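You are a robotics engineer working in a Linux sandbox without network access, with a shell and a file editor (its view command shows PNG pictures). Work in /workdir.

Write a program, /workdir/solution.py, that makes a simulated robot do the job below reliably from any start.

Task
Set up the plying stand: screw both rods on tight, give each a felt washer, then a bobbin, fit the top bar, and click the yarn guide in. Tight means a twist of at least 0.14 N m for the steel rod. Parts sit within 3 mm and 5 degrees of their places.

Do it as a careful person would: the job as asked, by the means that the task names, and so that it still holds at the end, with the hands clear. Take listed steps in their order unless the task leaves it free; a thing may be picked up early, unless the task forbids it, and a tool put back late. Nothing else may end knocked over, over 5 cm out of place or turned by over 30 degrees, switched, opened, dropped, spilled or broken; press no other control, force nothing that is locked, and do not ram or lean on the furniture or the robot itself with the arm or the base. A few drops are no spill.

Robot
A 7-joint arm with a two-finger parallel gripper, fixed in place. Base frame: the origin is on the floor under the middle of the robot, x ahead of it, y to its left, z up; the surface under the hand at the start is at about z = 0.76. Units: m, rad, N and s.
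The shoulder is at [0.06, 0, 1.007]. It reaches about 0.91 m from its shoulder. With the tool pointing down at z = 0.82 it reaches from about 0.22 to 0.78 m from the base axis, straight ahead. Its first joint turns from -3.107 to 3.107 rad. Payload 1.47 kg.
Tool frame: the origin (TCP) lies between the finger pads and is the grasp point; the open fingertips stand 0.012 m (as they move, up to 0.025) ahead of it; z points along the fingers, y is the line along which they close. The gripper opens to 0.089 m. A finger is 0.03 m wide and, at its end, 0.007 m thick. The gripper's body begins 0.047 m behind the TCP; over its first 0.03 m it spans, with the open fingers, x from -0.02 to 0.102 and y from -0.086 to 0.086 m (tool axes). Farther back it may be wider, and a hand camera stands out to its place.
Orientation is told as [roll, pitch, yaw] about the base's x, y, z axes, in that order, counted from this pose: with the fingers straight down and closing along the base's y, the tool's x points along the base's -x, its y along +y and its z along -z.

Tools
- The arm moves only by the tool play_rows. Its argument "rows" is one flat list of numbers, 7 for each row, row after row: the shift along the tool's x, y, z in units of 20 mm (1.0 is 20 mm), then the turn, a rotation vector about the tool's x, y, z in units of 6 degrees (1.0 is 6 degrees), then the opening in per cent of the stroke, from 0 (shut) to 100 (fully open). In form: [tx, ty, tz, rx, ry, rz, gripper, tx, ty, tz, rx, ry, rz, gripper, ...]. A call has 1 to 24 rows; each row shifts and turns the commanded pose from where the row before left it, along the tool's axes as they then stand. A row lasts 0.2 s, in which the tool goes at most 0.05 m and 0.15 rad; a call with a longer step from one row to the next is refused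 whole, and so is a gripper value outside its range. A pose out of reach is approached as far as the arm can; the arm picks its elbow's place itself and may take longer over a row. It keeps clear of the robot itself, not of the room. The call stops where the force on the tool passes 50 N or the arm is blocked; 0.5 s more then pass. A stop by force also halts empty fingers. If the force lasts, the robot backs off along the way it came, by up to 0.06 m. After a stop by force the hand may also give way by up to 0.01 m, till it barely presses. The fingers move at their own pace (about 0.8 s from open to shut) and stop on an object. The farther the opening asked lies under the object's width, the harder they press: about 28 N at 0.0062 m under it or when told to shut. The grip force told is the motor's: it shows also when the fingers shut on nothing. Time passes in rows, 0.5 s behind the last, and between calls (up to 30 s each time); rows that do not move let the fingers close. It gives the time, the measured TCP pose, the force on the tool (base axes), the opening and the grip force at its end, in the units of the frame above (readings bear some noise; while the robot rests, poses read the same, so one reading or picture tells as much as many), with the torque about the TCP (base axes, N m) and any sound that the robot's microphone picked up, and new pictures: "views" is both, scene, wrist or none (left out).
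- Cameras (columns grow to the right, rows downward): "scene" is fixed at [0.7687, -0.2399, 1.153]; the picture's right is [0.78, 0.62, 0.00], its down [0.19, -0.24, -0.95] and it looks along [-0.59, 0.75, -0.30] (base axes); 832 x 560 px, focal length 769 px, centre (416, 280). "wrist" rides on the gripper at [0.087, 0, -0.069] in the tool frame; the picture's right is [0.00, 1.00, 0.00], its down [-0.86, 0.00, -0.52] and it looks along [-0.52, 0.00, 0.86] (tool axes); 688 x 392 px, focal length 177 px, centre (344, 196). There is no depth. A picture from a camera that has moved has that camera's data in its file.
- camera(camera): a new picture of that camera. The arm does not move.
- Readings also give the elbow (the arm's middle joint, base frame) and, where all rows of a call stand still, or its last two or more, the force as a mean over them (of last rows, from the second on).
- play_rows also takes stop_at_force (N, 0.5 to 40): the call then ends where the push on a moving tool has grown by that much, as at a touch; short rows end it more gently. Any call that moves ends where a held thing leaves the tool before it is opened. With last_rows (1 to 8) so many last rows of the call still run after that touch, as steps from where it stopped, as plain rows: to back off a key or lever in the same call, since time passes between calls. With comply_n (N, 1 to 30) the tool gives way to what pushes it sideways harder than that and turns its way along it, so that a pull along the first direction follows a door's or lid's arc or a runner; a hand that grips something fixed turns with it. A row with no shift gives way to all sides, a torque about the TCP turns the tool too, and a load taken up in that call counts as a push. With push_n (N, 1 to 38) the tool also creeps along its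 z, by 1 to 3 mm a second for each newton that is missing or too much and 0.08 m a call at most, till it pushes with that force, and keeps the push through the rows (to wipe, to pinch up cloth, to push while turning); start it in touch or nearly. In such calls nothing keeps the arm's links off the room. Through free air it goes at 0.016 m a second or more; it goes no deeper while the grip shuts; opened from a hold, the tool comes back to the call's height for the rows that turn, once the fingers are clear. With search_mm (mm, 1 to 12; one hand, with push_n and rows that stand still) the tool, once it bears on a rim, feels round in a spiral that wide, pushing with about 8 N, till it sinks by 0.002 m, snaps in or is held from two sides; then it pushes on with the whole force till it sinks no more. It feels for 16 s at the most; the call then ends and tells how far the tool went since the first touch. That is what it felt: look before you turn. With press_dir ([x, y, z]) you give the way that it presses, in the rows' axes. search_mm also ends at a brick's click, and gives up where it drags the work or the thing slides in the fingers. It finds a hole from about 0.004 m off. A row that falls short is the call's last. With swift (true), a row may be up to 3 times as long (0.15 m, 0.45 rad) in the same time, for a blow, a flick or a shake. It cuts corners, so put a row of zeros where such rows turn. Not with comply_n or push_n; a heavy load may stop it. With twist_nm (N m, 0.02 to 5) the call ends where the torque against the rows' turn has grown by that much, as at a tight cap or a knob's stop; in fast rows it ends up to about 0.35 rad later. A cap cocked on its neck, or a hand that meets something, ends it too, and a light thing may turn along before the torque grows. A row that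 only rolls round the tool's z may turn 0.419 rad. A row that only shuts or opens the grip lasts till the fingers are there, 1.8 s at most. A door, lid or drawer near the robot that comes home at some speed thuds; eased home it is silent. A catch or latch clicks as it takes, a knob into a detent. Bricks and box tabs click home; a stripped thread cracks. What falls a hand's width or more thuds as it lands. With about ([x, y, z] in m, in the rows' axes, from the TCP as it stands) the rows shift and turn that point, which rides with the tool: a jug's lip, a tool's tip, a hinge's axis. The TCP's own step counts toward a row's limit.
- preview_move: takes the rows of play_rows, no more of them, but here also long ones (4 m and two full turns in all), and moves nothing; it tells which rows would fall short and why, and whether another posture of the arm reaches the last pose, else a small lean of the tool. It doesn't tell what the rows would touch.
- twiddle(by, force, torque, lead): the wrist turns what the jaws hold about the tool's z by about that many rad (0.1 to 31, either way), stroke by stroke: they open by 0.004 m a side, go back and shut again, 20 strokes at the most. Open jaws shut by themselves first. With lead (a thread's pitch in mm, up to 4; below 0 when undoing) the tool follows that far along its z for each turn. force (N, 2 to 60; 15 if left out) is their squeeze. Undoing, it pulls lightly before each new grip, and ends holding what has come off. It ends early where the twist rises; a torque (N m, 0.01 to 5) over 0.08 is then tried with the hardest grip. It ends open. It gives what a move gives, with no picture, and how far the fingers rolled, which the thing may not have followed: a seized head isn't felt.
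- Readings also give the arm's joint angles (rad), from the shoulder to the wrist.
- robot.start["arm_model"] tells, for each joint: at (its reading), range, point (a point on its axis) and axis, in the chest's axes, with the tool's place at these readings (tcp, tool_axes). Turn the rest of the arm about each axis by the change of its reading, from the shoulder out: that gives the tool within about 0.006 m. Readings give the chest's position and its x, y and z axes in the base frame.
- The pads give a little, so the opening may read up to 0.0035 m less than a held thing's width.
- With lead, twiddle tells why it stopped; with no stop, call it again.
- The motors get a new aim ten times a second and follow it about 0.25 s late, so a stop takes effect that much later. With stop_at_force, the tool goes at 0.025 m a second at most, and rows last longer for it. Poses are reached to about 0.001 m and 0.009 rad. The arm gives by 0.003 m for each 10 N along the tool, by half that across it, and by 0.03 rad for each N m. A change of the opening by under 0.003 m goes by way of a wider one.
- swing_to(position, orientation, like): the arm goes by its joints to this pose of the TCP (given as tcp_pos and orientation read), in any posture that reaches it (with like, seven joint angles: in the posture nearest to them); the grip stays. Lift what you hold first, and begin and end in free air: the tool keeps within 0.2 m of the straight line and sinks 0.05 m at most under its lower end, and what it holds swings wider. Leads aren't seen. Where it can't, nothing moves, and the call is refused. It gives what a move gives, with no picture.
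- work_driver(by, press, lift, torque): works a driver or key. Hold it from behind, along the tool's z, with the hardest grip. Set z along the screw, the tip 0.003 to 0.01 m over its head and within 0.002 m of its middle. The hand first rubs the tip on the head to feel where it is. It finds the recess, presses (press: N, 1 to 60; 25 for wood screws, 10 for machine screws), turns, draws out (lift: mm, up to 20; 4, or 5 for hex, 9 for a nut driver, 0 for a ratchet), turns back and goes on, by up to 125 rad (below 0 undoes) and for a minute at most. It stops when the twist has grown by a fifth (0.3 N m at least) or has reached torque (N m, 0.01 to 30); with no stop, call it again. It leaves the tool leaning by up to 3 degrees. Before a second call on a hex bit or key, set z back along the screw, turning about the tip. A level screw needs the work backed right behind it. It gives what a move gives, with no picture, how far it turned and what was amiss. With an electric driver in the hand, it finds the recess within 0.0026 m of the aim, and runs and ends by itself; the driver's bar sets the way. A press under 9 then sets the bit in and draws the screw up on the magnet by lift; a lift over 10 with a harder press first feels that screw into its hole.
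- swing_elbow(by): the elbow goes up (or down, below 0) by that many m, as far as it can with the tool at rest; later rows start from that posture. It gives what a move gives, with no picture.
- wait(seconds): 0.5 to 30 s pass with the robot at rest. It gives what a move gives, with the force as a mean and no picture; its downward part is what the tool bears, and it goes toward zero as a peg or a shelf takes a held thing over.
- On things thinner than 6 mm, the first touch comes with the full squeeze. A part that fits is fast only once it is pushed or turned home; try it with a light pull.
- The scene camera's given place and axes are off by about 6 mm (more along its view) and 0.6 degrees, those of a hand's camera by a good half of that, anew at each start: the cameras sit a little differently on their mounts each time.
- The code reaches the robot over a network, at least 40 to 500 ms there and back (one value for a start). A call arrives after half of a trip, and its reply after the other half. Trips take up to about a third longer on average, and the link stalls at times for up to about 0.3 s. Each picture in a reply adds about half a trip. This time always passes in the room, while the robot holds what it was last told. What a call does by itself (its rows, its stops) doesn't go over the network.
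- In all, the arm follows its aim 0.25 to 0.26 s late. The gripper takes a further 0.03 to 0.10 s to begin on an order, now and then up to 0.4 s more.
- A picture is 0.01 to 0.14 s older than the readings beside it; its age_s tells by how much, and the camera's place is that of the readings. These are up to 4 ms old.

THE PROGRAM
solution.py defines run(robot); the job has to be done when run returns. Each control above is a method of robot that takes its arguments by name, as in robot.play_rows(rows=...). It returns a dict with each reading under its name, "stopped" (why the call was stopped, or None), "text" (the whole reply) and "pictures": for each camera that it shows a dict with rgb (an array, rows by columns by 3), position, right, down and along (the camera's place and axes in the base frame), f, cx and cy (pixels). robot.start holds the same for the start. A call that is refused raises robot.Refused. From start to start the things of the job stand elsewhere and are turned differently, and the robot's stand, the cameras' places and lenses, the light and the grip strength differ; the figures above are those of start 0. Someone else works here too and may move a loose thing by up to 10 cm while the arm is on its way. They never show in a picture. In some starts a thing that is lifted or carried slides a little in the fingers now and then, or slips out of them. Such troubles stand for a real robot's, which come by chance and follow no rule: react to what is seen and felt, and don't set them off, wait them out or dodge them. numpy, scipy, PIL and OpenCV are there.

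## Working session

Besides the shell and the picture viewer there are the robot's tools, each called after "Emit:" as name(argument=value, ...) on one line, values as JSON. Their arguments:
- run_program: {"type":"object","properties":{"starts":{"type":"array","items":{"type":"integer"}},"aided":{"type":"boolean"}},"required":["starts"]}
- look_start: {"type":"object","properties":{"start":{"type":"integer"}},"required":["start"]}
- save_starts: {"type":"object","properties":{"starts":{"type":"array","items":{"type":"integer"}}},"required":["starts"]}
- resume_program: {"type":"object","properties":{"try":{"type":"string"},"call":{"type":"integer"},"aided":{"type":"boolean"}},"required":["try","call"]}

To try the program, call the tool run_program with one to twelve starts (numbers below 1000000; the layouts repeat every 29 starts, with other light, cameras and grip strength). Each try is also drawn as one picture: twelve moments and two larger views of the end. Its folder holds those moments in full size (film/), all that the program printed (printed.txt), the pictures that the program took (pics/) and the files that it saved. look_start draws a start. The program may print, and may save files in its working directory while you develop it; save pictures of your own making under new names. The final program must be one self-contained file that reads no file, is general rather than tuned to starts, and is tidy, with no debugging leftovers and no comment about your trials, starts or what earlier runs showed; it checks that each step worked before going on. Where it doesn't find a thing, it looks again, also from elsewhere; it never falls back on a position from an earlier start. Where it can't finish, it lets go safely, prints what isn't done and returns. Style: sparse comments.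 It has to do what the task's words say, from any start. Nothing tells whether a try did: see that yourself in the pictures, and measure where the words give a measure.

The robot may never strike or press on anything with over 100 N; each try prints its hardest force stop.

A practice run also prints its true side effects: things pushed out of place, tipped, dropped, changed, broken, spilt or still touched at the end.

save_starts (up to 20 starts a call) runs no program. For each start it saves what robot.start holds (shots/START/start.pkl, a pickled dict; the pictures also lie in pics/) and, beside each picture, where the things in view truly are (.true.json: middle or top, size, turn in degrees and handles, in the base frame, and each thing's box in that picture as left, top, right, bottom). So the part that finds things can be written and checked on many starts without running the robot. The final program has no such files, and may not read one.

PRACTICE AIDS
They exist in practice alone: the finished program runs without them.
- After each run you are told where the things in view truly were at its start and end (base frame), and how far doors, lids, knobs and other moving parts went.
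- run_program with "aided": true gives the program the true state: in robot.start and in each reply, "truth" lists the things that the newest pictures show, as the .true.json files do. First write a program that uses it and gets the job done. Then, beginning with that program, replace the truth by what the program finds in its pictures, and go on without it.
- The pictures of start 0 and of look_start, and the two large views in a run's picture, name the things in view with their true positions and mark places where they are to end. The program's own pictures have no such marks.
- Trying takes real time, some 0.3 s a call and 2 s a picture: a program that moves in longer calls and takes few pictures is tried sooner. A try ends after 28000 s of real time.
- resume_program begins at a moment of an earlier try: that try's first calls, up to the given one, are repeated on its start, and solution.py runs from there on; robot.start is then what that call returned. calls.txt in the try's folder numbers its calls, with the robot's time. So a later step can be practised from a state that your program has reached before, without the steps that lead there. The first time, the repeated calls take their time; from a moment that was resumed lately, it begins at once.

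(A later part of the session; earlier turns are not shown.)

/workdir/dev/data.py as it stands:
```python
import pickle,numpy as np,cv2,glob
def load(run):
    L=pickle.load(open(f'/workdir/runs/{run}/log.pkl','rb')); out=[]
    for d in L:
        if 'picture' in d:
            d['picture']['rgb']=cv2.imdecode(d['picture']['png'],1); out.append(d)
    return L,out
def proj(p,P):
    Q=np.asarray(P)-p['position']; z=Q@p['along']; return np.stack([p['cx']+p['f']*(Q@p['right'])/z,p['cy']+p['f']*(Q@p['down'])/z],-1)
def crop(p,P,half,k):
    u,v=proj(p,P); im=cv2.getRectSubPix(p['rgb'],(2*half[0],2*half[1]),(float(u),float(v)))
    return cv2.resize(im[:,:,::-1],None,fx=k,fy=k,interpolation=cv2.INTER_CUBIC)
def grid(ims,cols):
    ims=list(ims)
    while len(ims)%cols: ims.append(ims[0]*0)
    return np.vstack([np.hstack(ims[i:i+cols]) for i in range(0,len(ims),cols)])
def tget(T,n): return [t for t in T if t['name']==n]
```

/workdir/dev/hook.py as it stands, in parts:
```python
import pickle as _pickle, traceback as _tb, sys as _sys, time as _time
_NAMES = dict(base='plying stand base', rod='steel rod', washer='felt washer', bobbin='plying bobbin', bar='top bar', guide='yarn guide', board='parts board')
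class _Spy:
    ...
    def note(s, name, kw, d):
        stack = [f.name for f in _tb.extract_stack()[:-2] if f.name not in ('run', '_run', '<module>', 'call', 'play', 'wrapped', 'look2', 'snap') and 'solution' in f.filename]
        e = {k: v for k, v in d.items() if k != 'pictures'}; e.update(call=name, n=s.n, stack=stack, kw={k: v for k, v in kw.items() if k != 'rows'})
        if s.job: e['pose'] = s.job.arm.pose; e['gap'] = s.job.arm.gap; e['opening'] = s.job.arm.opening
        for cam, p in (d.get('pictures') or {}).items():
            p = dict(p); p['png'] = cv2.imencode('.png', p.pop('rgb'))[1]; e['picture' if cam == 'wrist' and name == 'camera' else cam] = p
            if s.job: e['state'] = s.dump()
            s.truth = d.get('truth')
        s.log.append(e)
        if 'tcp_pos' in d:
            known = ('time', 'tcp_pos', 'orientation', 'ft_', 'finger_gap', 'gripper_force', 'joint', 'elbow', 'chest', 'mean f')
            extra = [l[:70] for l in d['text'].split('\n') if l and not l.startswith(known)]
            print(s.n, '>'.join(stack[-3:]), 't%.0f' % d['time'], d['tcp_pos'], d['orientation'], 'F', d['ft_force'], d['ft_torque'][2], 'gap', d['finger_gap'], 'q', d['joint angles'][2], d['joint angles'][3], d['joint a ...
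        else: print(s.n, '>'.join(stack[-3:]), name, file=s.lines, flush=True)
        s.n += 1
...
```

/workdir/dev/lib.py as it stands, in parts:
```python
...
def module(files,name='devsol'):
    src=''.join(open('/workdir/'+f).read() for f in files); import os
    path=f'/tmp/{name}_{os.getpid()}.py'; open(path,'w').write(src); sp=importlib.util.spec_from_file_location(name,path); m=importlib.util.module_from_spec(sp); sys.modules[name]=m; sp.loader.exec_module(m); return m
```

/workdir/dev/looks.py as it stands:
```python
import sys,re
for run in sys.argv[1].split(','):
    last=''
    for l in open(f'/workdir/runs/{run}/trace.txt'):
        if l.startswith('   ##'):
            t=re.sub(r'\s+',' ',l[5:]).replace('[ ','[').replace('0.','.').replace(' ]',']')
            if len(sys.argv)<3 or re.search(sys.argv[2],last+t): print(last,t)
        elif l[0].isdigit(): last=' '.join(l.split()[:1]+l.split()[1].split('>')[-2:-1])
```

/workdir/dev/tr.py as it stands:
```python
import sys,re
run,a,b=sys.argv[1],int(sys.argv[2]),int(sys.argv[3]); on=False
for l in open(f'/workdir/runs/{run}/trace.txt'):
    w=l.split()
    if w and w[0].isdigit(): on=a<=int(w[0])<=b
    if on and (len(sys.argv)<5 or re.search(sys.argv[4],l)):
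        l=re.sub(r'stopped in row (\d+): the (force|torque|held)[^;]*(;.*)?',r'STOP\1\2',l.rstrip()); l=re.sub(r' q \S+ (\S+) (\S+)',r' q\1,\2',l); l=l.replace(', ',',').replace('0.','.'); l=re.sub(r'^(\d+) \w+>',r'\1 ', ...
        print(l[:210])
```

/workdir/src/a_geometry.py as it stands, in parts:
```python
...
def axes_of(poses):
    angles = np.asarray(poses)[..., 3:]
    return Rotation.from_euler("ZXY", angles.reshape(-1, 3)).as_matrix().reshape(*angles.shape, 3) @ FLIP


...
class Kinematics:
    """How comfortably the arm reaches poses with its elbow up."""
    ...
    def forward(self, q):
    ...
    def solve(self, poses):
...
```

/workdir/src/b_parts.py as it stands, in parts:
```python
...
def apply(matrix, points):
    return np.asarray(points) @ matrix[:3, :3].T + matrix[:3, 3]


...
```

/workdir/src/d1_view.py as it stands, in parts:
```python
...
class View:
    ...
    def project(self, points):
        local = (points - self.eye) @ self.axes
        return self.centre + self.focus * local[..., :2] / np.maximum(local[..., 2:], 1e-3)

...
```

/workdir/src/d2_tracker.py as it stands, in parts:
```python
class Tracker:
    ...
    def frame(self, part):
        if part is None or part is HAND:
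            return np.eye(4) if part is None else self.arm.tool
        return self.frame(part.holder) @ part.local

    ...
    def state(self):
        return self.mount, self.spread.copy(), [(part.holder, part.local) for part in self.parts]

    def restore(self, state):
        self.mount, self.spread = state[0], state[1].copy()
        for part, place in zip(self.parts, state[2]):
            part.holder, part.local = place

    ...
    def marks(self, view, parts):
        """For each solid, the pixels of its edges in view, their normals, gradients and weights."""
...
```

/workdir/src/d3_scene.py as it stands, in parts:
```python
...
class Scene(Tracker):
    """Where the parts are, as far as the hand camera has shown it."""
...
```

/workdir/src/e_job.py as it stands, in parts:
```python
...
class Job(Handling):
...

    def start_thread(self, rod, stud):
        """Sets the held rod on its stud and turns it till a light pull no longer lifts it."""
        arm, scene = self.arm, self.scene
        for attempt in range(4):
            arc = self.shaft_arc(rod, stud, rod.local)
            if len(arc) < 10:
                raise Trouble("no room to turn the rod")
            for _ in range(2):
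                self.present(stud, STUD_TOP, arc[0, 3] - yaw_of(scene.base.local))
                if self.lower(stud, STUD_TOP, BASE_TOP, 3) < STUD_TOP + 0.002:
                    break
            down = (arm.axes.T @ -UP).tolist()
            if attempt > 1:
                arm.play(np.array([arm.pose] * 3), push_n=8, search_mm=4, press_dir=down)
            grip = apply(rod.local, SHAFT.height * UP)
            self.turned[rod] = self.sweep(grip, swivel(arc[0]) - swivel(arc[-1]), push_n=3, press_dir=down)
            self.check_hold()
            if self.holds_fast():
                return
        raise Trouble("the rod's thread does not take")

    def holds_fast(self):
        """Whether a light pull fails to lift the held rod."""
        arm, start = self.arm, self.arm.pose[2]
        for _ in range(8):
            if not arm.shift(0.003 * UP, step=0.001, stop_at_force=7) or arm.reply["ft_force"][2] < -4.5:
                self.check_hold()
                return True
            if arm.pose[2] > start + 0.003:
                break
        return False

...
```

```bash
cd /workdir; grep -H wall runs/015*/trace.txt; for r in 11 21 26 2; do echo == $r; n=$(grep -B1 -m1 'Trouble' runs/015_start$r/trace.txt | head -1 | cut -d' ' -f1); [ "$n" = "" ] && n=$(grep -B2 -m1 'Trouble' runs/015_start$r/trace.txt | head -1 | cut -d' ' -f1); python3 dev/tr.py 015_start$r $((n-5)) $((n+7)) | cut -c1-190; done
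```

```text
runs/015_start11/trace.txt:   ##   wall 841 cpu 41
runs/015_start2/trace.txt:   ##   wall 687 cpu 49
runs/015_start21/trace.txt:   ##   wall 700 cpu 33
runs/015_start22/trace.txt:   ##   wall 673 cpu 46
runs/015_start26/trace.txt:   ##   wall 85 cpu 15
runs/015_start6/trace.txt:   ##   wall 696 cpu 50
== 11
380 reach_round>shift t763 [.4235,.3586,.7902] [.003,.173,-2.817] F [-1.0,1.0,-.2] -.02 gap .0365 q2.222,.703
381 shut>grip t764 [.4235,.3585,.7901] [.003,.171,-2.817] F [-.4,-.2,.2] -.01 gap .0219 q2.22,.702
382 pick>shift t766 [.4241,.359,.8206] [.002,.173,-2.817] F [.2,.2,-.4] -.01 gap .0219 q2.211,.667
383 pick>look camera
   ##    base .64 [-.3  .7 -. ] barH .94 [-.7  .5  .7] moved [ .4 -.1 -.2]
384 present>travel t768 [.4191,.3546,1.0111] [.003,.171,-2.817] F [.1,.3,-1.0] .04 gap .0219 q1.981,.525
385 present>travel t772 [.5591,.4847,.9986] [-.056,.169,2.363] F [.0,.3,-.5] .01 gap .0219 q.408,1.6 out of reach,approached as far as the arm can: row 12 (row 12: the ar
   ## Trouble with the top bar: the arm was stopped on its way.
386 present>shift t773 [.559,.485,.9995] [-.058,.169,2.363] F [.1,-.1,-1.5] -.02 gap .0219 q.407,1.6
387 present>look camera
   ##    base .88 [-.3  .5 -. ] barH .76 [-.2 -.1  . ] moved [-.1  .3  .6]
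   ## Trouble with the top bar: the hand did not get to its place.
388 present>shift t775 [.559,.485,.9995] [-.058,.169,2.363] F [-.6,-.6,-.4] .01 gap .0219 q.407,1.6
389 present>look camera
   ##    base .88 [-.3  .4 -. ] barH .78 [-.3 -.2 -. ] moved [.  .1 . ]
   ## Trouble with the top bar: the hand did not get to its place.
390 present>shift t777 [.559,.485,.9995] [-.058,.169,2.363] F [-.7,-.6,.3] .02 gap .0219 q.407,1.6
391 present>look camera
   ##    base .87 [-.4  .4 -. ] barH .79 [-.3 -.2 -.1] moved [-.   .1  .1]
   ## Trouble with the top bar: the hand did not get to its place.
392 travel t780 [.5033,.4297,1.0111] [-.054,.169,2.365] F [.2,.0,-.6] -.01 gap .0219 q1.316,1.682
== 21
369 reach_round>look camera
   ##    base .00 [ .3  .  -. ] bobbin .78 [-.2  .5 -.3]
370 reach_round>shift t653 [.4023,.4124,.8631] [.0,.485,-.696] F [-.4,-.9,.5] -.01 gap .0759 q1.881,-1.866
371 shut>grip t655 [.4025,.4124,.8632] [.0,.485,-.696] F [-.5,.2,.5] -.01 gap .0573 q1.881,-1.864
372 pick>shift t656 [.403,.4136,.8927] [.0,.485,-.696] F [-.3,-.9,-.6] -.02 gap .0573 q1.85,-1.848
373 pick>look camera
   ##    base .00 [ .3  .1 -. ] bobbinH .80 [ .5  .4 -1.1] moved [-.5 -.   .1]
374 present>travel t659 [.4043,.4081,1.0831] [.002,.487,-.696] F [.3,-1.1,.0] -.01 gap .0 q1.475,-1.71 heard: thud STOP5held
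   ## Trouble with a bobbin: the arm was stopped on its way.
375 grip t661 [.4043,.4082,1.083] [.002,.487,-.696] F [-.1,.5,-.6] -.02 gap .0752 q1.475,-1.71
376 survey>swing t663 [.5292,.1742,1.0996] [.002,.351,-1.566] F [-.2,.0,1.2] .01 gap .0752 q1.716,-1.438
377 survey camera
378 survey>swing t667 [.4575,.2504,1.1002] [.002,.354,-2.578] F [.7,.1,.0] .0 gap .0752 q2.091,-.009
379 survey camera
380 survey>swing t670 [.4181,.3492,1.1001] [.0,.347,2.696] F [-.2,-.2,.5] -.01 gap .0752 q1.716,1.431
381 survey camera
== 26
9 reach_round>look camera
   ##    rod .89 [-.2  .5 -. ]
10 settle>swing t29 [.5483,.3355,.9866] [.004,.208,-.892] F [.0,-.1,.1] .01 gap .0298 q1.408,-1.822
11 descend>shift t33 [.5485,.3353,.9079] [.002,.208,-.892] F [-.3,.4,.1] .0 gap .0298 q1.562,-1.864
12 reach_round>look camera
   ##    base .60 [-.4  1.2  . ] rod .71 [-.3  .4  . ]
13 shut>grip t36 [.5486,.3353,.9083] [.004,.208,-.892] F [-.2,-.6,.0] .04 gap .0103 q1.562,-1.864
14 pick>shift t37 [.5488,.3348,.9396] [.005,.208,-.89] F [-.4,-.4,-.3] .0 gap .006 q1.513,-1.847
   ## Trouble with a rod: the rod slipped out of the fingers.
15 grip t39 [.5487,.3343,.9385] [.003,.208,-.892] F [-.1,.3,-.2] .0 gap .03 q1.515,-1.847
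16 survey>travel t40 [.546,.3325,1.0065] [.003,.208,-.892] F [-.9,-.2,-.6] .02 gap .03 q1.379,-1.805
17 survey>travel t42 [.484,.2709,1.1002] [-.005,.347,-1.351] F [-.5,.6,-.9] .0 gap .03 q1.693,-1.436
18 settle>swing t43 [.482,.2696,1.1003] [-.005,.347,-1.349] F [-1.4,-1.0,.0] .0 gap .03 q1.703,-1.438
19 survey camera
20 survey>swing t46 [.395,.3298,1.0994] [.001,.349,-2.367] F [-.4,-.1,.3] .0 gap .03 q2.087,-.014
21 survey camera
== 2
263 settle>swing t460 [.3612,.6599,.91] [.003,.346,-1.388] F [.3,-.7,-.5] -.02 gap .0761 q1.203,-.471
264 descend>shift t463 [.3613,.6588,.863] [.005,.346,-1.389] F [-.5,.0,.0] -.04 gap .0764 q1.264,-.466
265 reach_round>look camera
   ##    base .00 [-.  -.3 -. ] bobbin .81 [ 1.2 -.4 -.2]
266 reach_round>shift t464 [.3612,.6601,.8616] [.003,.346,-1.388] F [.6,-.6,-.3] .03 gap .0758 q1.257,-.466
267 shut>grip t466 [.3613,.6599,.862] [.003,.348,-1.389] F [-.4,.0,-.4] .0 gap .0566 q1.258,-.468
268 pick>shift t467 [.3614,.6608,.8919] [.005,.348,-1.388] F [1.0,.0,-.3] .03 gap .046 q1.223,-.473
   ## Trouble with a bobbin: the bobbin slipped out of the fingers.
269 grip t469 [.3616,.6606,.8911] [.0,.347,-1.389] F [.1,.1,-.2] -.01 gap .0757 q1.222,-.475
270 survey>travel t470 [.3607,.6623,1.0] [-.002,.345,-1.391] F [.6,.5,-.5] .0 gap .0757 q.97,-.492
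271 survey>travel t473 [.459,.3012,1.0998] [.007,.356,-1.267] F [-.4,.0,.1] -.01 gap .0757 q1.723,-1.456
272 settle>swing t474 [.4584,.3021,1.1002] [.0,.349,-1.271] F [.2,.2,.3] -.01 gap .0757 q1.712,-1.44
273 survey camera
274 survey>swing t477 [.3674,.3552,1.0999] [.0,.347,-2.283] F [.3,-.5,1.1] -.01 gap .0757 q2.084,-.01
275 survey camera
```

```bash
cd /workdir && export OMP_NUM_THREADS=1 && python3 - <<'E'
import sys; sys.path[:0]=['/workdir/dev']
from data import *; from lib import module
m=module(['src/a_geometry.py'])
for r in ('015_start11','015_start21','015_start6','014_start27','013_start8','011_start26','011_start3'):
    L,P=load(r); K=m.Kinematics(L[0]); D=[d for d in L if 'tcp_pos' in d]
    q=np.array([d['joint angles'] for d in D]); p=np.array([d['tcp_pos'] for d in D]); e=(K.forward(q)[0]-p)*1000
    pose=np.array([np.r_[d['tcp_pos'],m.Rotation.from_matrix(m.Rotation.from_euler('xyz',d['orientation']).as_matrix()@np.diag([-1.,1,-1])@m.FLIP).as_euler('ZXY')] for d in D])
    far=q[:,3]<.75; qs=K.solve(pose[far])[0]
    print(r,'resid mean',e.mean(0).round(1),'sd',e.std(0).round(1),'far n',far.sum(),e[far].mean(0).round(1),'model q3-true',np.percentile(qs[:,3]-q[far,3],[0,50,100]).round(3),'min q3',q[:,3].min(), 'q2',np.abs(q[:,2]).max())
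L,P=load('015_start11'); print([d['text'] for d in L if d['n']==385][0][-420:])
E
grep REFUSED runs/015*/trace.txt; for r in 22 2 6 11 21; do python3 dev/looks.py 015_start$r 'moved \[.* -?([2-9]|[0-9][0-9]+)\.[0-9]*\]'; done; python3 dev/tr.py 015_start2 350 384 | cut -c1-150
```

```text
015_start11 resid mean [0.1 0.  0.1] sd [0.4 0.4 0.5] far n 40 [-0.   0.1  0.1] model q3-true [-0.019 -0.01   0.05 ] min q3 0.407 q2 0.637
015_start21 resid mean [ 0.  -0.1 -0.1] sd [0.4 0.5 0.5] far n 13 [ 0.  -0.1  0. ] model q3-true [-0.018 -0.009  0.006] min q3 0.508 q2 0.866
015_start6 resid mean [-0.1  0.1  0. ] sd [0.4 0.4 0.5] far n 12 [-0.1  0.1  0. ] model q3-true [-0.008 -0.     0.287] min q3 0.251 q2 0.517
014_start27 resid mean [ 0.1 -0.  -0.1] sd [0.4 0.4 0.4] far n 12 [-0.  -0.1 -0.3] model q3-true [-0.013 -0.004  0.021] min q3 0.45 q2 0.719
runs/015_start21/trace.txt:392 REFUSED swing_to it found no way there; nothing moved
runs/015_start26/trace.txt:34 REFUSED swing_to it found no way there; nothing moved
16 pick  rodH .49 [.1 2.1 -19.8] moved [-4.5 .2 2.8] 
21 present  base .79 [-.3 -.5 .] rodH .72 [2.2 -. -12.7] moved [-1.4 -.4 -5.9] 
120 present  base .75 [-.2 -.8 .] rodH .65 [3.7 -.1 -16.4] moved [-7.2 -.3 16.1] 
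131 present  base .74 [.2 -.7 .] rodH .75 [2. . -1.8] moved [-.7 .4 -2.8] 
291 present  bobbinH .69 [1. .7 .6] moved [-3. .2 4.5] rod .00 [.8 .2 -.3] washer .87 [.2 -.2 -.2] 
350 descend>shift t599 [.3433,.4439,.9519] [-.002,.0,2.583] F [-1.9,1.2,3.0] -.05 gap .022 q1.838,1.574
351 release>grip t600 [.3433,.4438,.9502] [.003,.007,2.583] F [-.2,-.6,.4] -.01 gap .0359 q1.836,1.58
352 check_seat>look camera
   ##    base .75 [ .2 -.6 -. ] bar .70 [-.1  .5 -1. ]
353 reach_round>travel t602 [.3419,.4429,1.0054] [.001,.007,2.583] F [.3,1.2,.2] -.02 gap .0359 q1.726,1.58
354 reach_round>travel t605 [.4362,.2467,.9064] [.002,.175,-2.451] F [.1,.1,-.6] .01 gap .0309 q2.388,-.122
355 settle>swing t606 [.4361,.2469,.9078] [.001,.176,-2.442] F [-.7,.1,-.6] -.02 gap .0309 q2.388,-.133
356 reach_round>look camera
   ##    base .53 [-.1 -.4 -. ] guide .79 [ .9  .2 -. ]
357 settle>swing t608 [.436,.2469,.9077] [.001,.175,-2.442] F [.0,-.5,.6] .0 gap .0309 q2.388,-.133
358 descend>shift t611 [.4352,.2481,.8497] [.001,.175,-2.442] F [.0,-.3,.0] -.02 gap .0309 q2.449,-.157
359 reach_round>look camera
   ##    base .52 [ .2 -.6 -. ] guide .73 [ 1.   .1 -. ]
360 reach_round>shift t613 [.4366,.2474,.8509] [.001,.175,-2.442] F [-.2,-.5,.2] .02 gap .0309 q2.445,-.161
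361 shut>grip t614 [.4366,.2475,.8509] [.001,.175,-2.442] F [-.5,.3,-.1] .01 gap .0192 q2.445,-.161
362 pick>shift t616 [.4361,.2464,.881] [.001,.176,-2.442] F [.5,-.5,.3] -.03 gap .0192 q2.421,-.145
363 pick>look camera
   ##    base .54 [ .3 -.4 -. ] guideH .77 [ .5 -.1 -.1] moved [-.4  .1  .1]
364 present>travel t620 [.4365,.2482,1.0674] [.001,.175,-2.442] F [.0,.0,-.5] -.02 gap .0188 q2.049,-.112
365 present>travel t622 [.3172,.4005,.9094] [.001,.181,-2.138] F [.1,-.1,.1] .04 gap .0188 q2.3,-.007
366 settle>swing t623 [.3171,.4021,.9106] [.001,.18,-2.138] F [.4,-.8,-.1] -.03 gap .0188 q2.292,-.002
367 present>look camera
   ##    base .80 [ .4 -.1 -. ] guideH .00 [ .5  .1 -.5] moved [-. -. -.]
368 settle>swing t625 [.3183,.4024,.9105] [.002,.18,-2.129] F [.0,.4,-.7] .0 gap .0188 q2.288,-.016
369 descend>shift t627 [.317,.4034,.884] [.002,.178,-2.129] F [.5,.7,-.5] .03 gap .0188 q2.318,-.002
370 present>shift t628 [.3172,.4038,.8846] [.002,.18,-2.129] F [-.5,.1,.1] -.02 gap .0188 q2.318,-.002
371 present>look camera
   ##    base .80 [ .4 -.2 -. ] guideH .00 [ .6 -.2 -.5] moved [-. -. -.]
372 settle>swing t629 [.3179,.4026,.8791] [.002,.18,-2.129] F [.4,-.4,-.6] .02 gap .0188 q2.325,-.002
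373 descend>shift t631 [.318,.4021,.8627] [.0,.18,-2.129] F [-.8,-.1,3.2] -.04 gap .0188 q2.344,.0
374 shift t632 [.3177,.4027,.8614] [.002,.18,-2.129] F [.3,-.4,-.1] .03 gap .0188 q2.342,.009 STOP5force
   ## Trouble with the yarn guide: the guide does not click.
375 present>shift t634 [.3168,.4024,.8835] [.002,.18,-2.129] F [-.3,-.1,-.8] -.01 gap .0188 q2.323,-.002
376 present>look camera
   ##    base .79 [ .4 -.4 -. ] guideH .00 [ 1.2  .4 -1.6] moved [-. -. -.]
377 settle>swing t636 [.3178,.4021,.8795] [.002,.18,-2.129] F [.0,-.6,.3] -.04 gap .0188 q2.327,-.003
378 descend>shift t637 [.3175,.4029,.8618] [.002,.18,-2.128] F [1.6,2.2,-1.0] .02 gap .0188 q2.344,.007 heard: snap STOP4force
379 descend>shift t638 [.3177,.4019,.8613] [.0,.183,-2.129] F [-.4,.8,.9] -.02 gap .0188 q2.347,.003 heard: pop
380 release>grip t639 [.3178,.4014,.86] [.0,.183,-2.129] F [-.2,-.2,-.8] .03 gap .031 q2.349,.002 heard: snap
381 travel t641 [.3149,.4016,1.0061] [.0,.183,-2.129] F [.2,-.9,-.1] .01 gap .031 q2.131,-.033
382 travel t642 [.3701,.3554,1.1032] [.0,.351,-2.281] F [.5,-.1,1.3] -.02 gap .031 q2.073,-.044
383 settle>swing t643 [.3669,.3558,1.1] [.002,.351,-2.281] F [.3,.1,-.3] -.02 gap .031 q2.087,-.037
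   ## The plying stand is set up.
   ##   wall 687 cpu 49<stdin>:9: RuntimeWarning: Mean of empty slice.
numpy/_core/_methods.py:136: RuntimeWarning: invalid value encountered in divide
  ret = um.true_divide(
Traceback (most recent call last):
  File "<stdin>", line 9, in <module>
IndexError: index -1 is out of bounds for axis 0 with size 0
```

```bash
cd /workdir && export OMP_NUM_THREADS=1 && python3 - <<'E'
import sys; sys.path[:0]=['/workdir/dev']
from data import *
def show(r,a,b,name):
    L,P=load(r)
    for d in L:
        if a<=d['n']<=b and 'tcp_pos' in d:
            ts=tget(d.get('truth',[]),name)
            if ts:
                t=min(ts,key=lambda t:np.linalg.norm(np.subtract(t['centre'],d['tcp_pos']))); print(d['n'],d['stack'][-2:],d['tcp_pos'],'rel',(1000*np.subtract(t['centre'],d['tcp_pos'])).round(1),t['centre'][2],t['yaw'],t['tilt'],d['ft_force'],d.get('heard',''),d['finger_gap'])
    return L,P
show('015_start2',369,381,'yarn guide'); L,P=show('015_start22',11,30,'steel rod'); show('015_start22',112,133,'steel rod')
L,_=load('015_start11'); print([d['text'] for d in L if d['n']==385][0][-330:])
cv2.imwrite('v/a.png',grid([cv2.resize(d['picture']['rgb'][100:320,264:424,::-1],None,fx=2.2,fy=2.2,interpolation=cv2.INTER_CUBIC) for d in P if 'start_thread' in d['stack'] or d['stack'][-2:]==['pick','look'] and 'fit_rod' in d['stack']][:8],4))
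E
```

```text
369 ['descend', 'shift'] [0.317, 0.4034, 0.884] rel [ -2.   -3.4 -40. ] 0.844 -43.0 1 [0.5, 0.7, -0.5]  0.0188
370 ['present', 'shift'] [0.3172, 0.4038, 0.8846] rel [ -2.2  -2.8 -40.6] 0.844 -43.0 1 [-0.5, 0.1, 0.1]  0.0188
372 ['settle', 'swing'] [0.3179, 0.4026, 0.8791] rel [ -1.9  -3.6 -40.1] 0.839 -43.0 1 [0.4, -0.4, -0.6]  0.0188
373 ['descend', 'shift'] [0.318, 0.4021, 0.8627] rel [ -2.   -3.1 -40.7] 0.822 -43.0 1 [-0.8, -0.1, 3.2]  0.0188
374 ['fit_guide', 'shift'] [0.3177, 0.4027, 0.8614] rel [ -2.7  -3.7 -40.4] 0.821 -43.0 0 [0.3, -0.4, -0.1]  0.0188
375 ['present', 'shift'] [0.3168, 0.4024, 0.8835] rel [ -2.8  -3.4 -40.5] 0.843 -43.0 0 [-0.3, -0.1, -0.8]  0.0188
377 ['settle', 'swing'] [0.3178, 0.4021, 0.8795] rel [ -1.8  -3.1 -40.5] 0.839 -43.0 0 [0.0, -0.6, 0.3]  0.0188
378 ['descend', 'shift'] [0.3175, 0.4029, 0.8618] rel [ -2.5  -3.9 -40.8] 0.821 -43.0 0 [1.6, 2.2, -1.0] snap 0.0188
379 ['descend', 'shift'] [0.3177, 0.4019, 0.8613] rel [ -2.7  -3.9 -40.3] 0.821 -43.0 0 [-0.4, 0.8, 0.9] pop 0.0188
380 ['release', 'grip'] [0.3178, 0.4014, 0.86] rel [ -2.8  -2.4 -39. ] 0.821 -43.0 0 [-0.2, -0.2, -0.8] snap 0.031
381 ['withdraw', 'travel'] [0.3149, 0.4016, 1.0061] rel [ 1.000e-01 -2.600e+00 -1.851e+02] 0.821 -43.0 0 [0.2, -0.9, -0.1]  0.031
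11 ['descend', 'shift'] [0.5493, 0.2805, 0.9061] rel [  0.7   1.5 -50.1] 0.856 -61.0 0 [-0.3, -0.3, 1.1]  0.0303
13 ['reach_round', 'shift'] [0.5507, 0.2813, 0.9066] rel [ -0.7   0.7 -50.6] 0.856 -61.0 0 [0.4, -0.4, 0.2]  0.0303
14 ['shut', 'grip'] [0.5506, 0.2813, 0.9066] rel [ -0.6   0.7 -50.6] 0.856 -61.0 0 [0.5, 0.7, -0.6]  0.0101
15 ['pick', 'shift'] [0.5504, 0.2818, 0.9367] rel [ -0.4   0.2 -51.7] 0.885 -63.0 0 [0.1, 0.3, -0.5]  0.0097
17 ['present', 'travel'] [0.5271, 0.2698, 1.1262] rel [ -0.1   0.2 -53.2] 1.073 -63.0 0 [-1.1, 0.3, -1.8]  0.0097
18 ['present', 'travel'] [0.4655, 0.3571, 1.1312] rel [  0.5   0.9 -53.2] 1.078 102.0 1 [-0.5, -0.1, -0.5]  0.0097
19 ['present', 'travel'] [0.4559, 0.4559, 0.9856] rel [ -0.9   0.1 -52.6] 0.933 -149.0 1 [-0.4, 0.5, -2.0]  0.0097
20 ['settle', 'swing'] [0.4559, 0.457, 0.982] rel [ -0.9   0.  -53. ] 0.929 -149.0 1 [-0.4, -0.3, -1.6]  0.0097
22 ['settle', 'swing'] [0.4562, 0.457, 0.9821] rel [ -1.2   0.  -53.1] 0.929 -149.0 2 [-0.5, 0.3, -0.9]  0.0097
23 ['descend', 'shift'] [0.4548, 0.4571, 0.9498] rel [ -1.8  -0.1 -52.8] 0.897 -149.0 2 [0.8, 0.2, -1.1]  0.0097
24 ['present', 'shift'] [0.4546, 0.4571, 0.9501] rel [ -1.6  -0.1 -53.1] 0.897 -149.0 2 [-0.9, -0.5, -0.7]  0.0097
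26 ['settle', 'swing'] [0.4564, 0.4573, 0.9428] rel [ -1.4  -0.3 -52.8] 0.89 -149.0 2 [-0.1, 0.4, -2.1]  0.0097
27 ['descend', 'shift'] [0.4555, 0.4568, 0.931] rel [ -1.5   0.2 -53. ] 0.878 -149.0 2 [0.0, 0.1, -1.1]  0.0097
28 ['start_thread', 'sweep'] [0.4562, 0.4567, 0.9273] rel [  0.8   0.3 -53.3] 0.874 36.0 0 [3.6, 0.8, 1.7]  0.01
29 ['start_thread', 'sweep'] [0.4566, 0.4571, 0.9269] rel [  0.4  -0.1 -52.9] 0.874 -67.0 0 [4.2, 1.8, 0.4]  0.01
30 ['holds_fast', 'shift'] [0.4566, 0.457, 0.9269] rel [  0.4   0.  -52.9] 0.874 -67.0 0 [4.7, 1.8, -3.3]  0.01
112 ['present', 'travel'] [0.5217, 0.3323, 1.1076] rel [  0.3   0.7 -49.6] 1.058 -61.0 0 [0.3, -0.4, -1.3]  0.01
113 ['present', 'travel'] [0.438, 0.3725, 1.1067] rel [  0.   -0.5 -49.7] 1.057 100.0 0 [-0.6, -1.0, -1.9]  0.01
114 ['present', 'travel'] [0.3809, 0.3901, 0.9605] rel [  1.1   0.9 -49.5] 0.911 -152.0 0 [-0.6, 0.5, -1.1]  0.01
115 ['settle', 'swing'] [0.383, 0.3884, 0.9608] rel [  1.   -0.4 -49.8] 0.911 -152.0 0 [-0.1, 0.0, -1.4]  0.01
117 ['settle', 'swing'] [0.3828, 0.3886, 0.961] rel [  0.2   0.4 -50. ] 0.911 -152.0 0 [0.2, -0.4, -1.9]  0.01
118 ['descend', 'shift'] [0.383, 0.3879, 0.9332] rel [  0.    0.1 -50.2] 0.883 -152.0 0 [0.1, 0.0, -1.4]  0.01
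119 ['present', 'shift'] [0.3829, 0.3878, 0.9336] rel [  0.1   0.2 -49.6] 0.884 -152.0 0 [0.4, -0.6, -1.4]  0.01
121 ['settle', 'swing'] [0.3825, 0.3875, 0.945] rel [ -2.5  -0.5 -50. ] 0.895 -152.0 3 [0.4, 0.1, -2.0]  0.01
122 ['descend', 'shift'] [0.3832, 0.3879, 0.9328] rel [ -2.2  -0.9 -49.8] 0.883 -152.0 3 [-0.8, 0.1, -1.9]  0.01
123 ['start_thread', 'sweep'] [0.3848, 0.3884, 0.9261] rel [  1.2  -0.4 -50.1] 0.876 32.0 2 [0.2, 0.7, 3.2]  0.01
124 ['start_thread', 'sweep'] [0.3841, 0.3877, 0.9261] rel [ -0.1  -0.7 -50.1] 0.876 -71.0 2 [-0.5, -0.7, 3.0]  0.01
125 ['holds_fast', 'shift'] [0.384, 0.3869, 0.9287] rel [ -1.   -0.9 -49.7] 0.879 -71.0 2 [-0.8, -0.1, -1.0]  0.01
126 ['holds_fast', 'shift'] [0.3841, 0.3871, 0.931] rel [ -0.1  -1.1 -50. ] 0.881 -71.0 2 [0.3, -1.5, -1.4]  0.01
127 ['present', 'travel'] [0.383, 0.3862, 1.1257] rel [  0.   -1.2 -49.7] 1.076 -71.0 1 [-0.8, -0.1, -1.5]  0.01
128 ['present', 'travel'] [0.3839, 0.3865, 1.1211] rel [  1.1   1.5 -50.1] 1.071 93.0 1 [-0.7, 0.1, -1.5]  0.01
129 ['present', 'travel'] [0.384, 0.386, 0.972] rel [ -1.   1. -52.] 0.92 -148.0 2 [-0.3, -0.9, -1.5]  0.0096
130 ['settle', 'swing'] [0.382, 0.3881, 0.9775] rel [ -1.   -0.1 -52.5] 0.925 -147.0 2 [-0.2, 0.6, -1.4]  0.0096
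132 ['settle', 'swing'] [0.3825, 0.3877, 0.9778] rel [ -0.5   0.3 -52.8] 0.925 -148.0 2 [0.0, 0.1, -0.6]  0.0096
133 ['descend', 'shift'] [0.3827, 0.3863, 0.9462] rel [ -0.7   0.7 -52.2] 0.894 -148.0 2 [-0.3, -0.1, -0.8]  0.0096
, -0.239, 1.66, 1.6]
elbow: [0.2465, 0.2051, 1.1154]
out of reach, approached as far as the arm can: row 12 (row 12: the arm is stretched; short by 0.007 m and 0.0 rad)
joints allow a turn about the tool's z of: [1.396, -4.712]
chest position: [0.0001, -0.0, 1.0071]
chest axes: [[1.0, 0.0, 0.0], [0.0, 1.0, 0.0], [0.0, 0.0, 1.0]]
```

View /workdir/v/a.png

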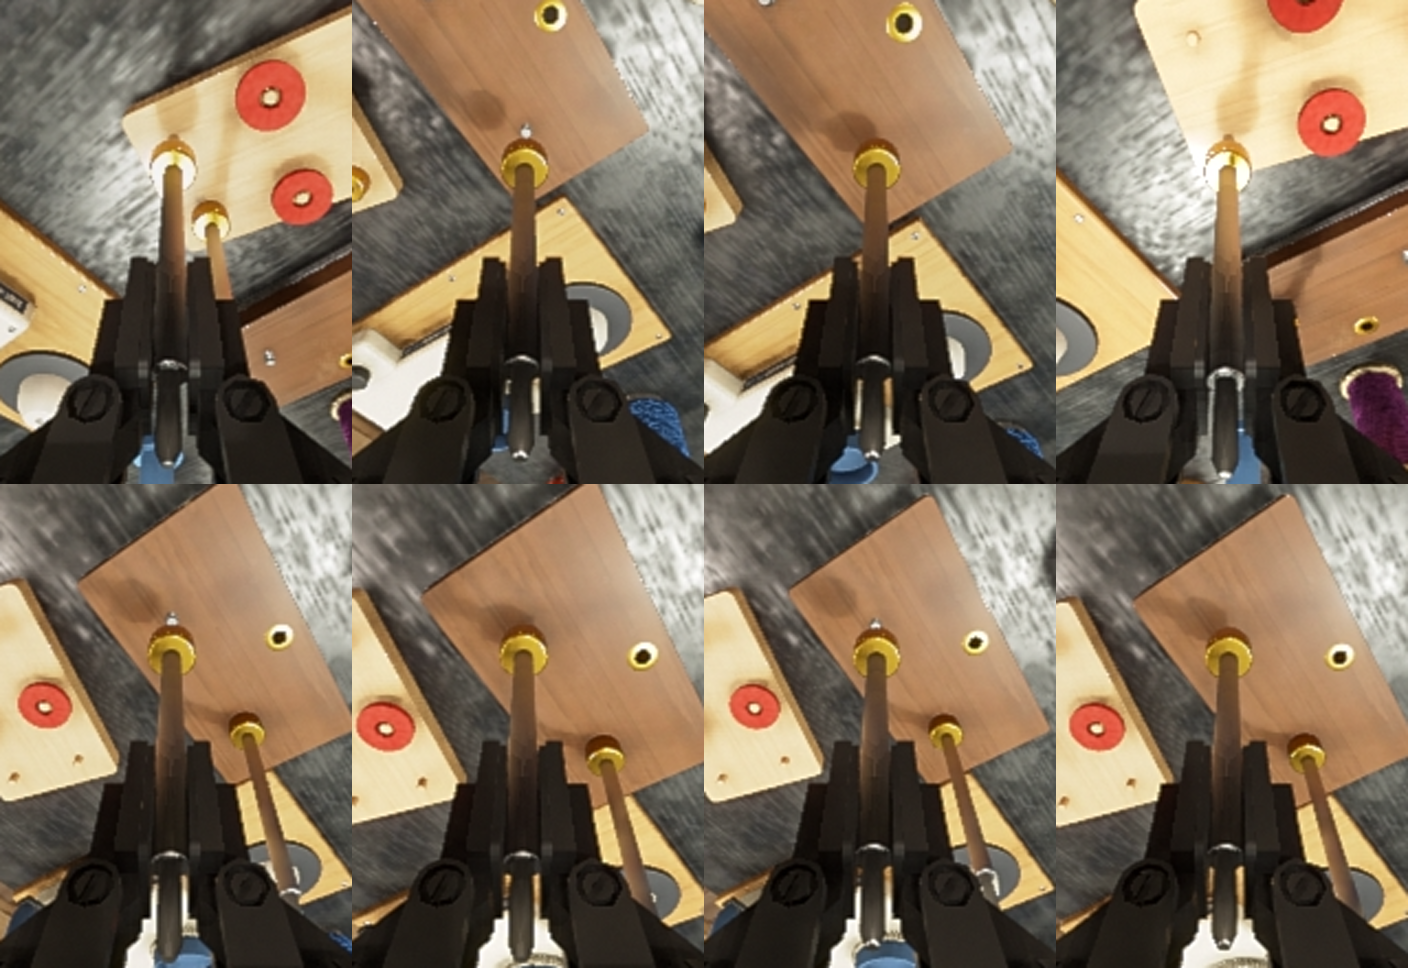

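```bash
cd /workdir && export OMP_NUM_THREADS=1 && cat > dev/rl.py <<'E'
"""Re-runs single looks from their logged state."""
import sys; sys.path[:0]=['/workdir/dev']
from data import *; from lib import module; import time,types
m=module(sorted(f[9:] for f in glob.glob('/workdir/src/[a-e]*.py')))
NAMES=dict(base='plying stand base', rod='steel rod', washer='felt washer', bobbin='plying bobbin', bar='top bar', guide='yarn guide', board='parts board')
def tool(d):
    T=np.eye(4); T[:3,:3]=m.axes_of(d['pose']); T[:3,3]=d['pose'][:3]; return T
def scene(d,key='state'):
    arm=types.SimpleNamespace(tool=tool(d),gap=d['gap'],pose=d['pose']); rob=types.SimpleNamespace(camera=lambda camera:dict(pictures=dict(wrist=d['picture'])))
    sc=m.Scene(rob,arm); mount,sp,pl=d[key]
    sc.restore((mount,sp.astype(float),[(m.HAND if h=='hand' else None if h is None else sc.parts[h],l) for h,l in pl])); return sc
def err(sc,p,d):
    c=m.apply(sc.frame(p),(0,0,dict(base=.019,board=.015).get(p.kind,p.height/2))); ts=tget(d.get('truth',[]),NAMES[p.kind])
    return (1000*min((c-t['centre'] for t in ts),key=np.linalg.norm)).round(1) if ts else None
def overlay(v,tr,parts,P,half,k):
    u=v.project(np.array(P)); u=np.round(u); im=cv2.getRectSubPix(v.image.clip(0,255).astype(np.uint8),(2*half+1,2*half+1),(float(u[0]),float(u[1])))
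    im=cv2.resize(im[:,:,::-1],None,fx=k,fy=k,interpolation=cv2.INTER_CUBIC)
    for mk in tr.marks(v,parts):
        for q in mk[2]: cv2.circle(im,tuple(np.round((q-u+half+.5)*k-.5).astype(int).tolist()),1,(0,255,0),-1)
    return im
E
python3 - <<'E'
import sys; sys.path[:0]=['/workdir/dev']
from rl import *
L,P=load('015_start22')
for d in P[3:9]:
    for key in ('state','after'):
        sc=scene(d,key); r=sc.held or sc.parts[6]; print(d['n'],key,(r.local[:3,3]*1000).round(1),err(sc,r,d),[(t['centre'],t['tilt']) for t in tget(d['truth'],'steel rod')][:2],d['pose'][:3])
E
```

```text
9 state [30.  59.9 18. ] [-0.1 -0.5  0. ] [([0.521, 0.334, 0.856], 0), ([0.55, 0.282, 0.856], 0)] [0.55   0.2813 0.9846]
9 after [30.1 59.9 18. ] [-0.2 -0.7 -0. ] [([0.521, 0.334, 0.856], 0), ([0.55, 0.282, 0.856], 0)] [0.55   0.2813 0.9846]
12 state [30.1 59.9 18. ] [-0.2 -0.7 -0. ] [([0.521, 0.334, 0.856], 0), ([0.55, 0.282, 0.856], 0)] [0.5493 0.2805 0.9061]
12 after [30.1 59.9 17.9] [ 0.1 -0.9 -0.1] [([0.521, 0.334, 0.856], 0), ([0.55, 0.282, 0.856], 0)] [0.5493 0.2805 0.9061]
16 state [-1.000e-01  0.000e+00  1.287e+02] [ 0.4 -0.2  1. ] [([0.521, 0.334, 0.856], 0), ([0.55, 0.282, 0.885], 0)] [0.5504 0.2818 0.9367]
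16 after [ -4.6   0.2 149.5] [  0.1   2.1 -19.8] [([0.521, 0.334, 0.856], 0), ([0.55, 0.282, 0.885], 0)] [0.5504 0.2818 0.9367]
21 state [ -4.6   0.2 149.5] [  1.4   0.  -18.6] [([0.521, 0.334, 0.856], 0), ([0.455, 0.457, 0.929], 1)] [0.4559 0.457  0.982 ]
21 after [ -6.1  -0.2 143.6] [  2.2  -0.  -12.7] [([0.521, 0.334, 0.856], 0), ([0.455, 0.457, 0.929], 1)] [0.4559 0.457  0.982 ]
25 state [ -6.1  -0.2 143.6] [  2.4   0.3 -12.6] [([0.521, 0.334, 0.856], 0), ([0.453, 0.457, 0.897], 2)] [0.4546 0.4571 0.9501]
25 after [ -5.5  -0.2 141.9] [  2.1   0.2 -10.9] [([0.521, 0.334, 0.856], 0), ([0.453, 0.457, 0.897], 2)] [0.4546 0.4571 0.9501]
74 state [-50.  16.  29.] [-0.8  0.4  0. ] [([0.521, 0.334, 0.856], 0), ([0.457, 0.457, 0.867], 0)] [0.4496 0.4552 0.9205]
74 after [-50.   15.9  28.9] [-0.2 -1.  -0.1] [([0.521, 0.334, 0.856], 0), ([0.457, 0.457, 0.867], 0)] [0.4496 0.4552 0.9205]
```

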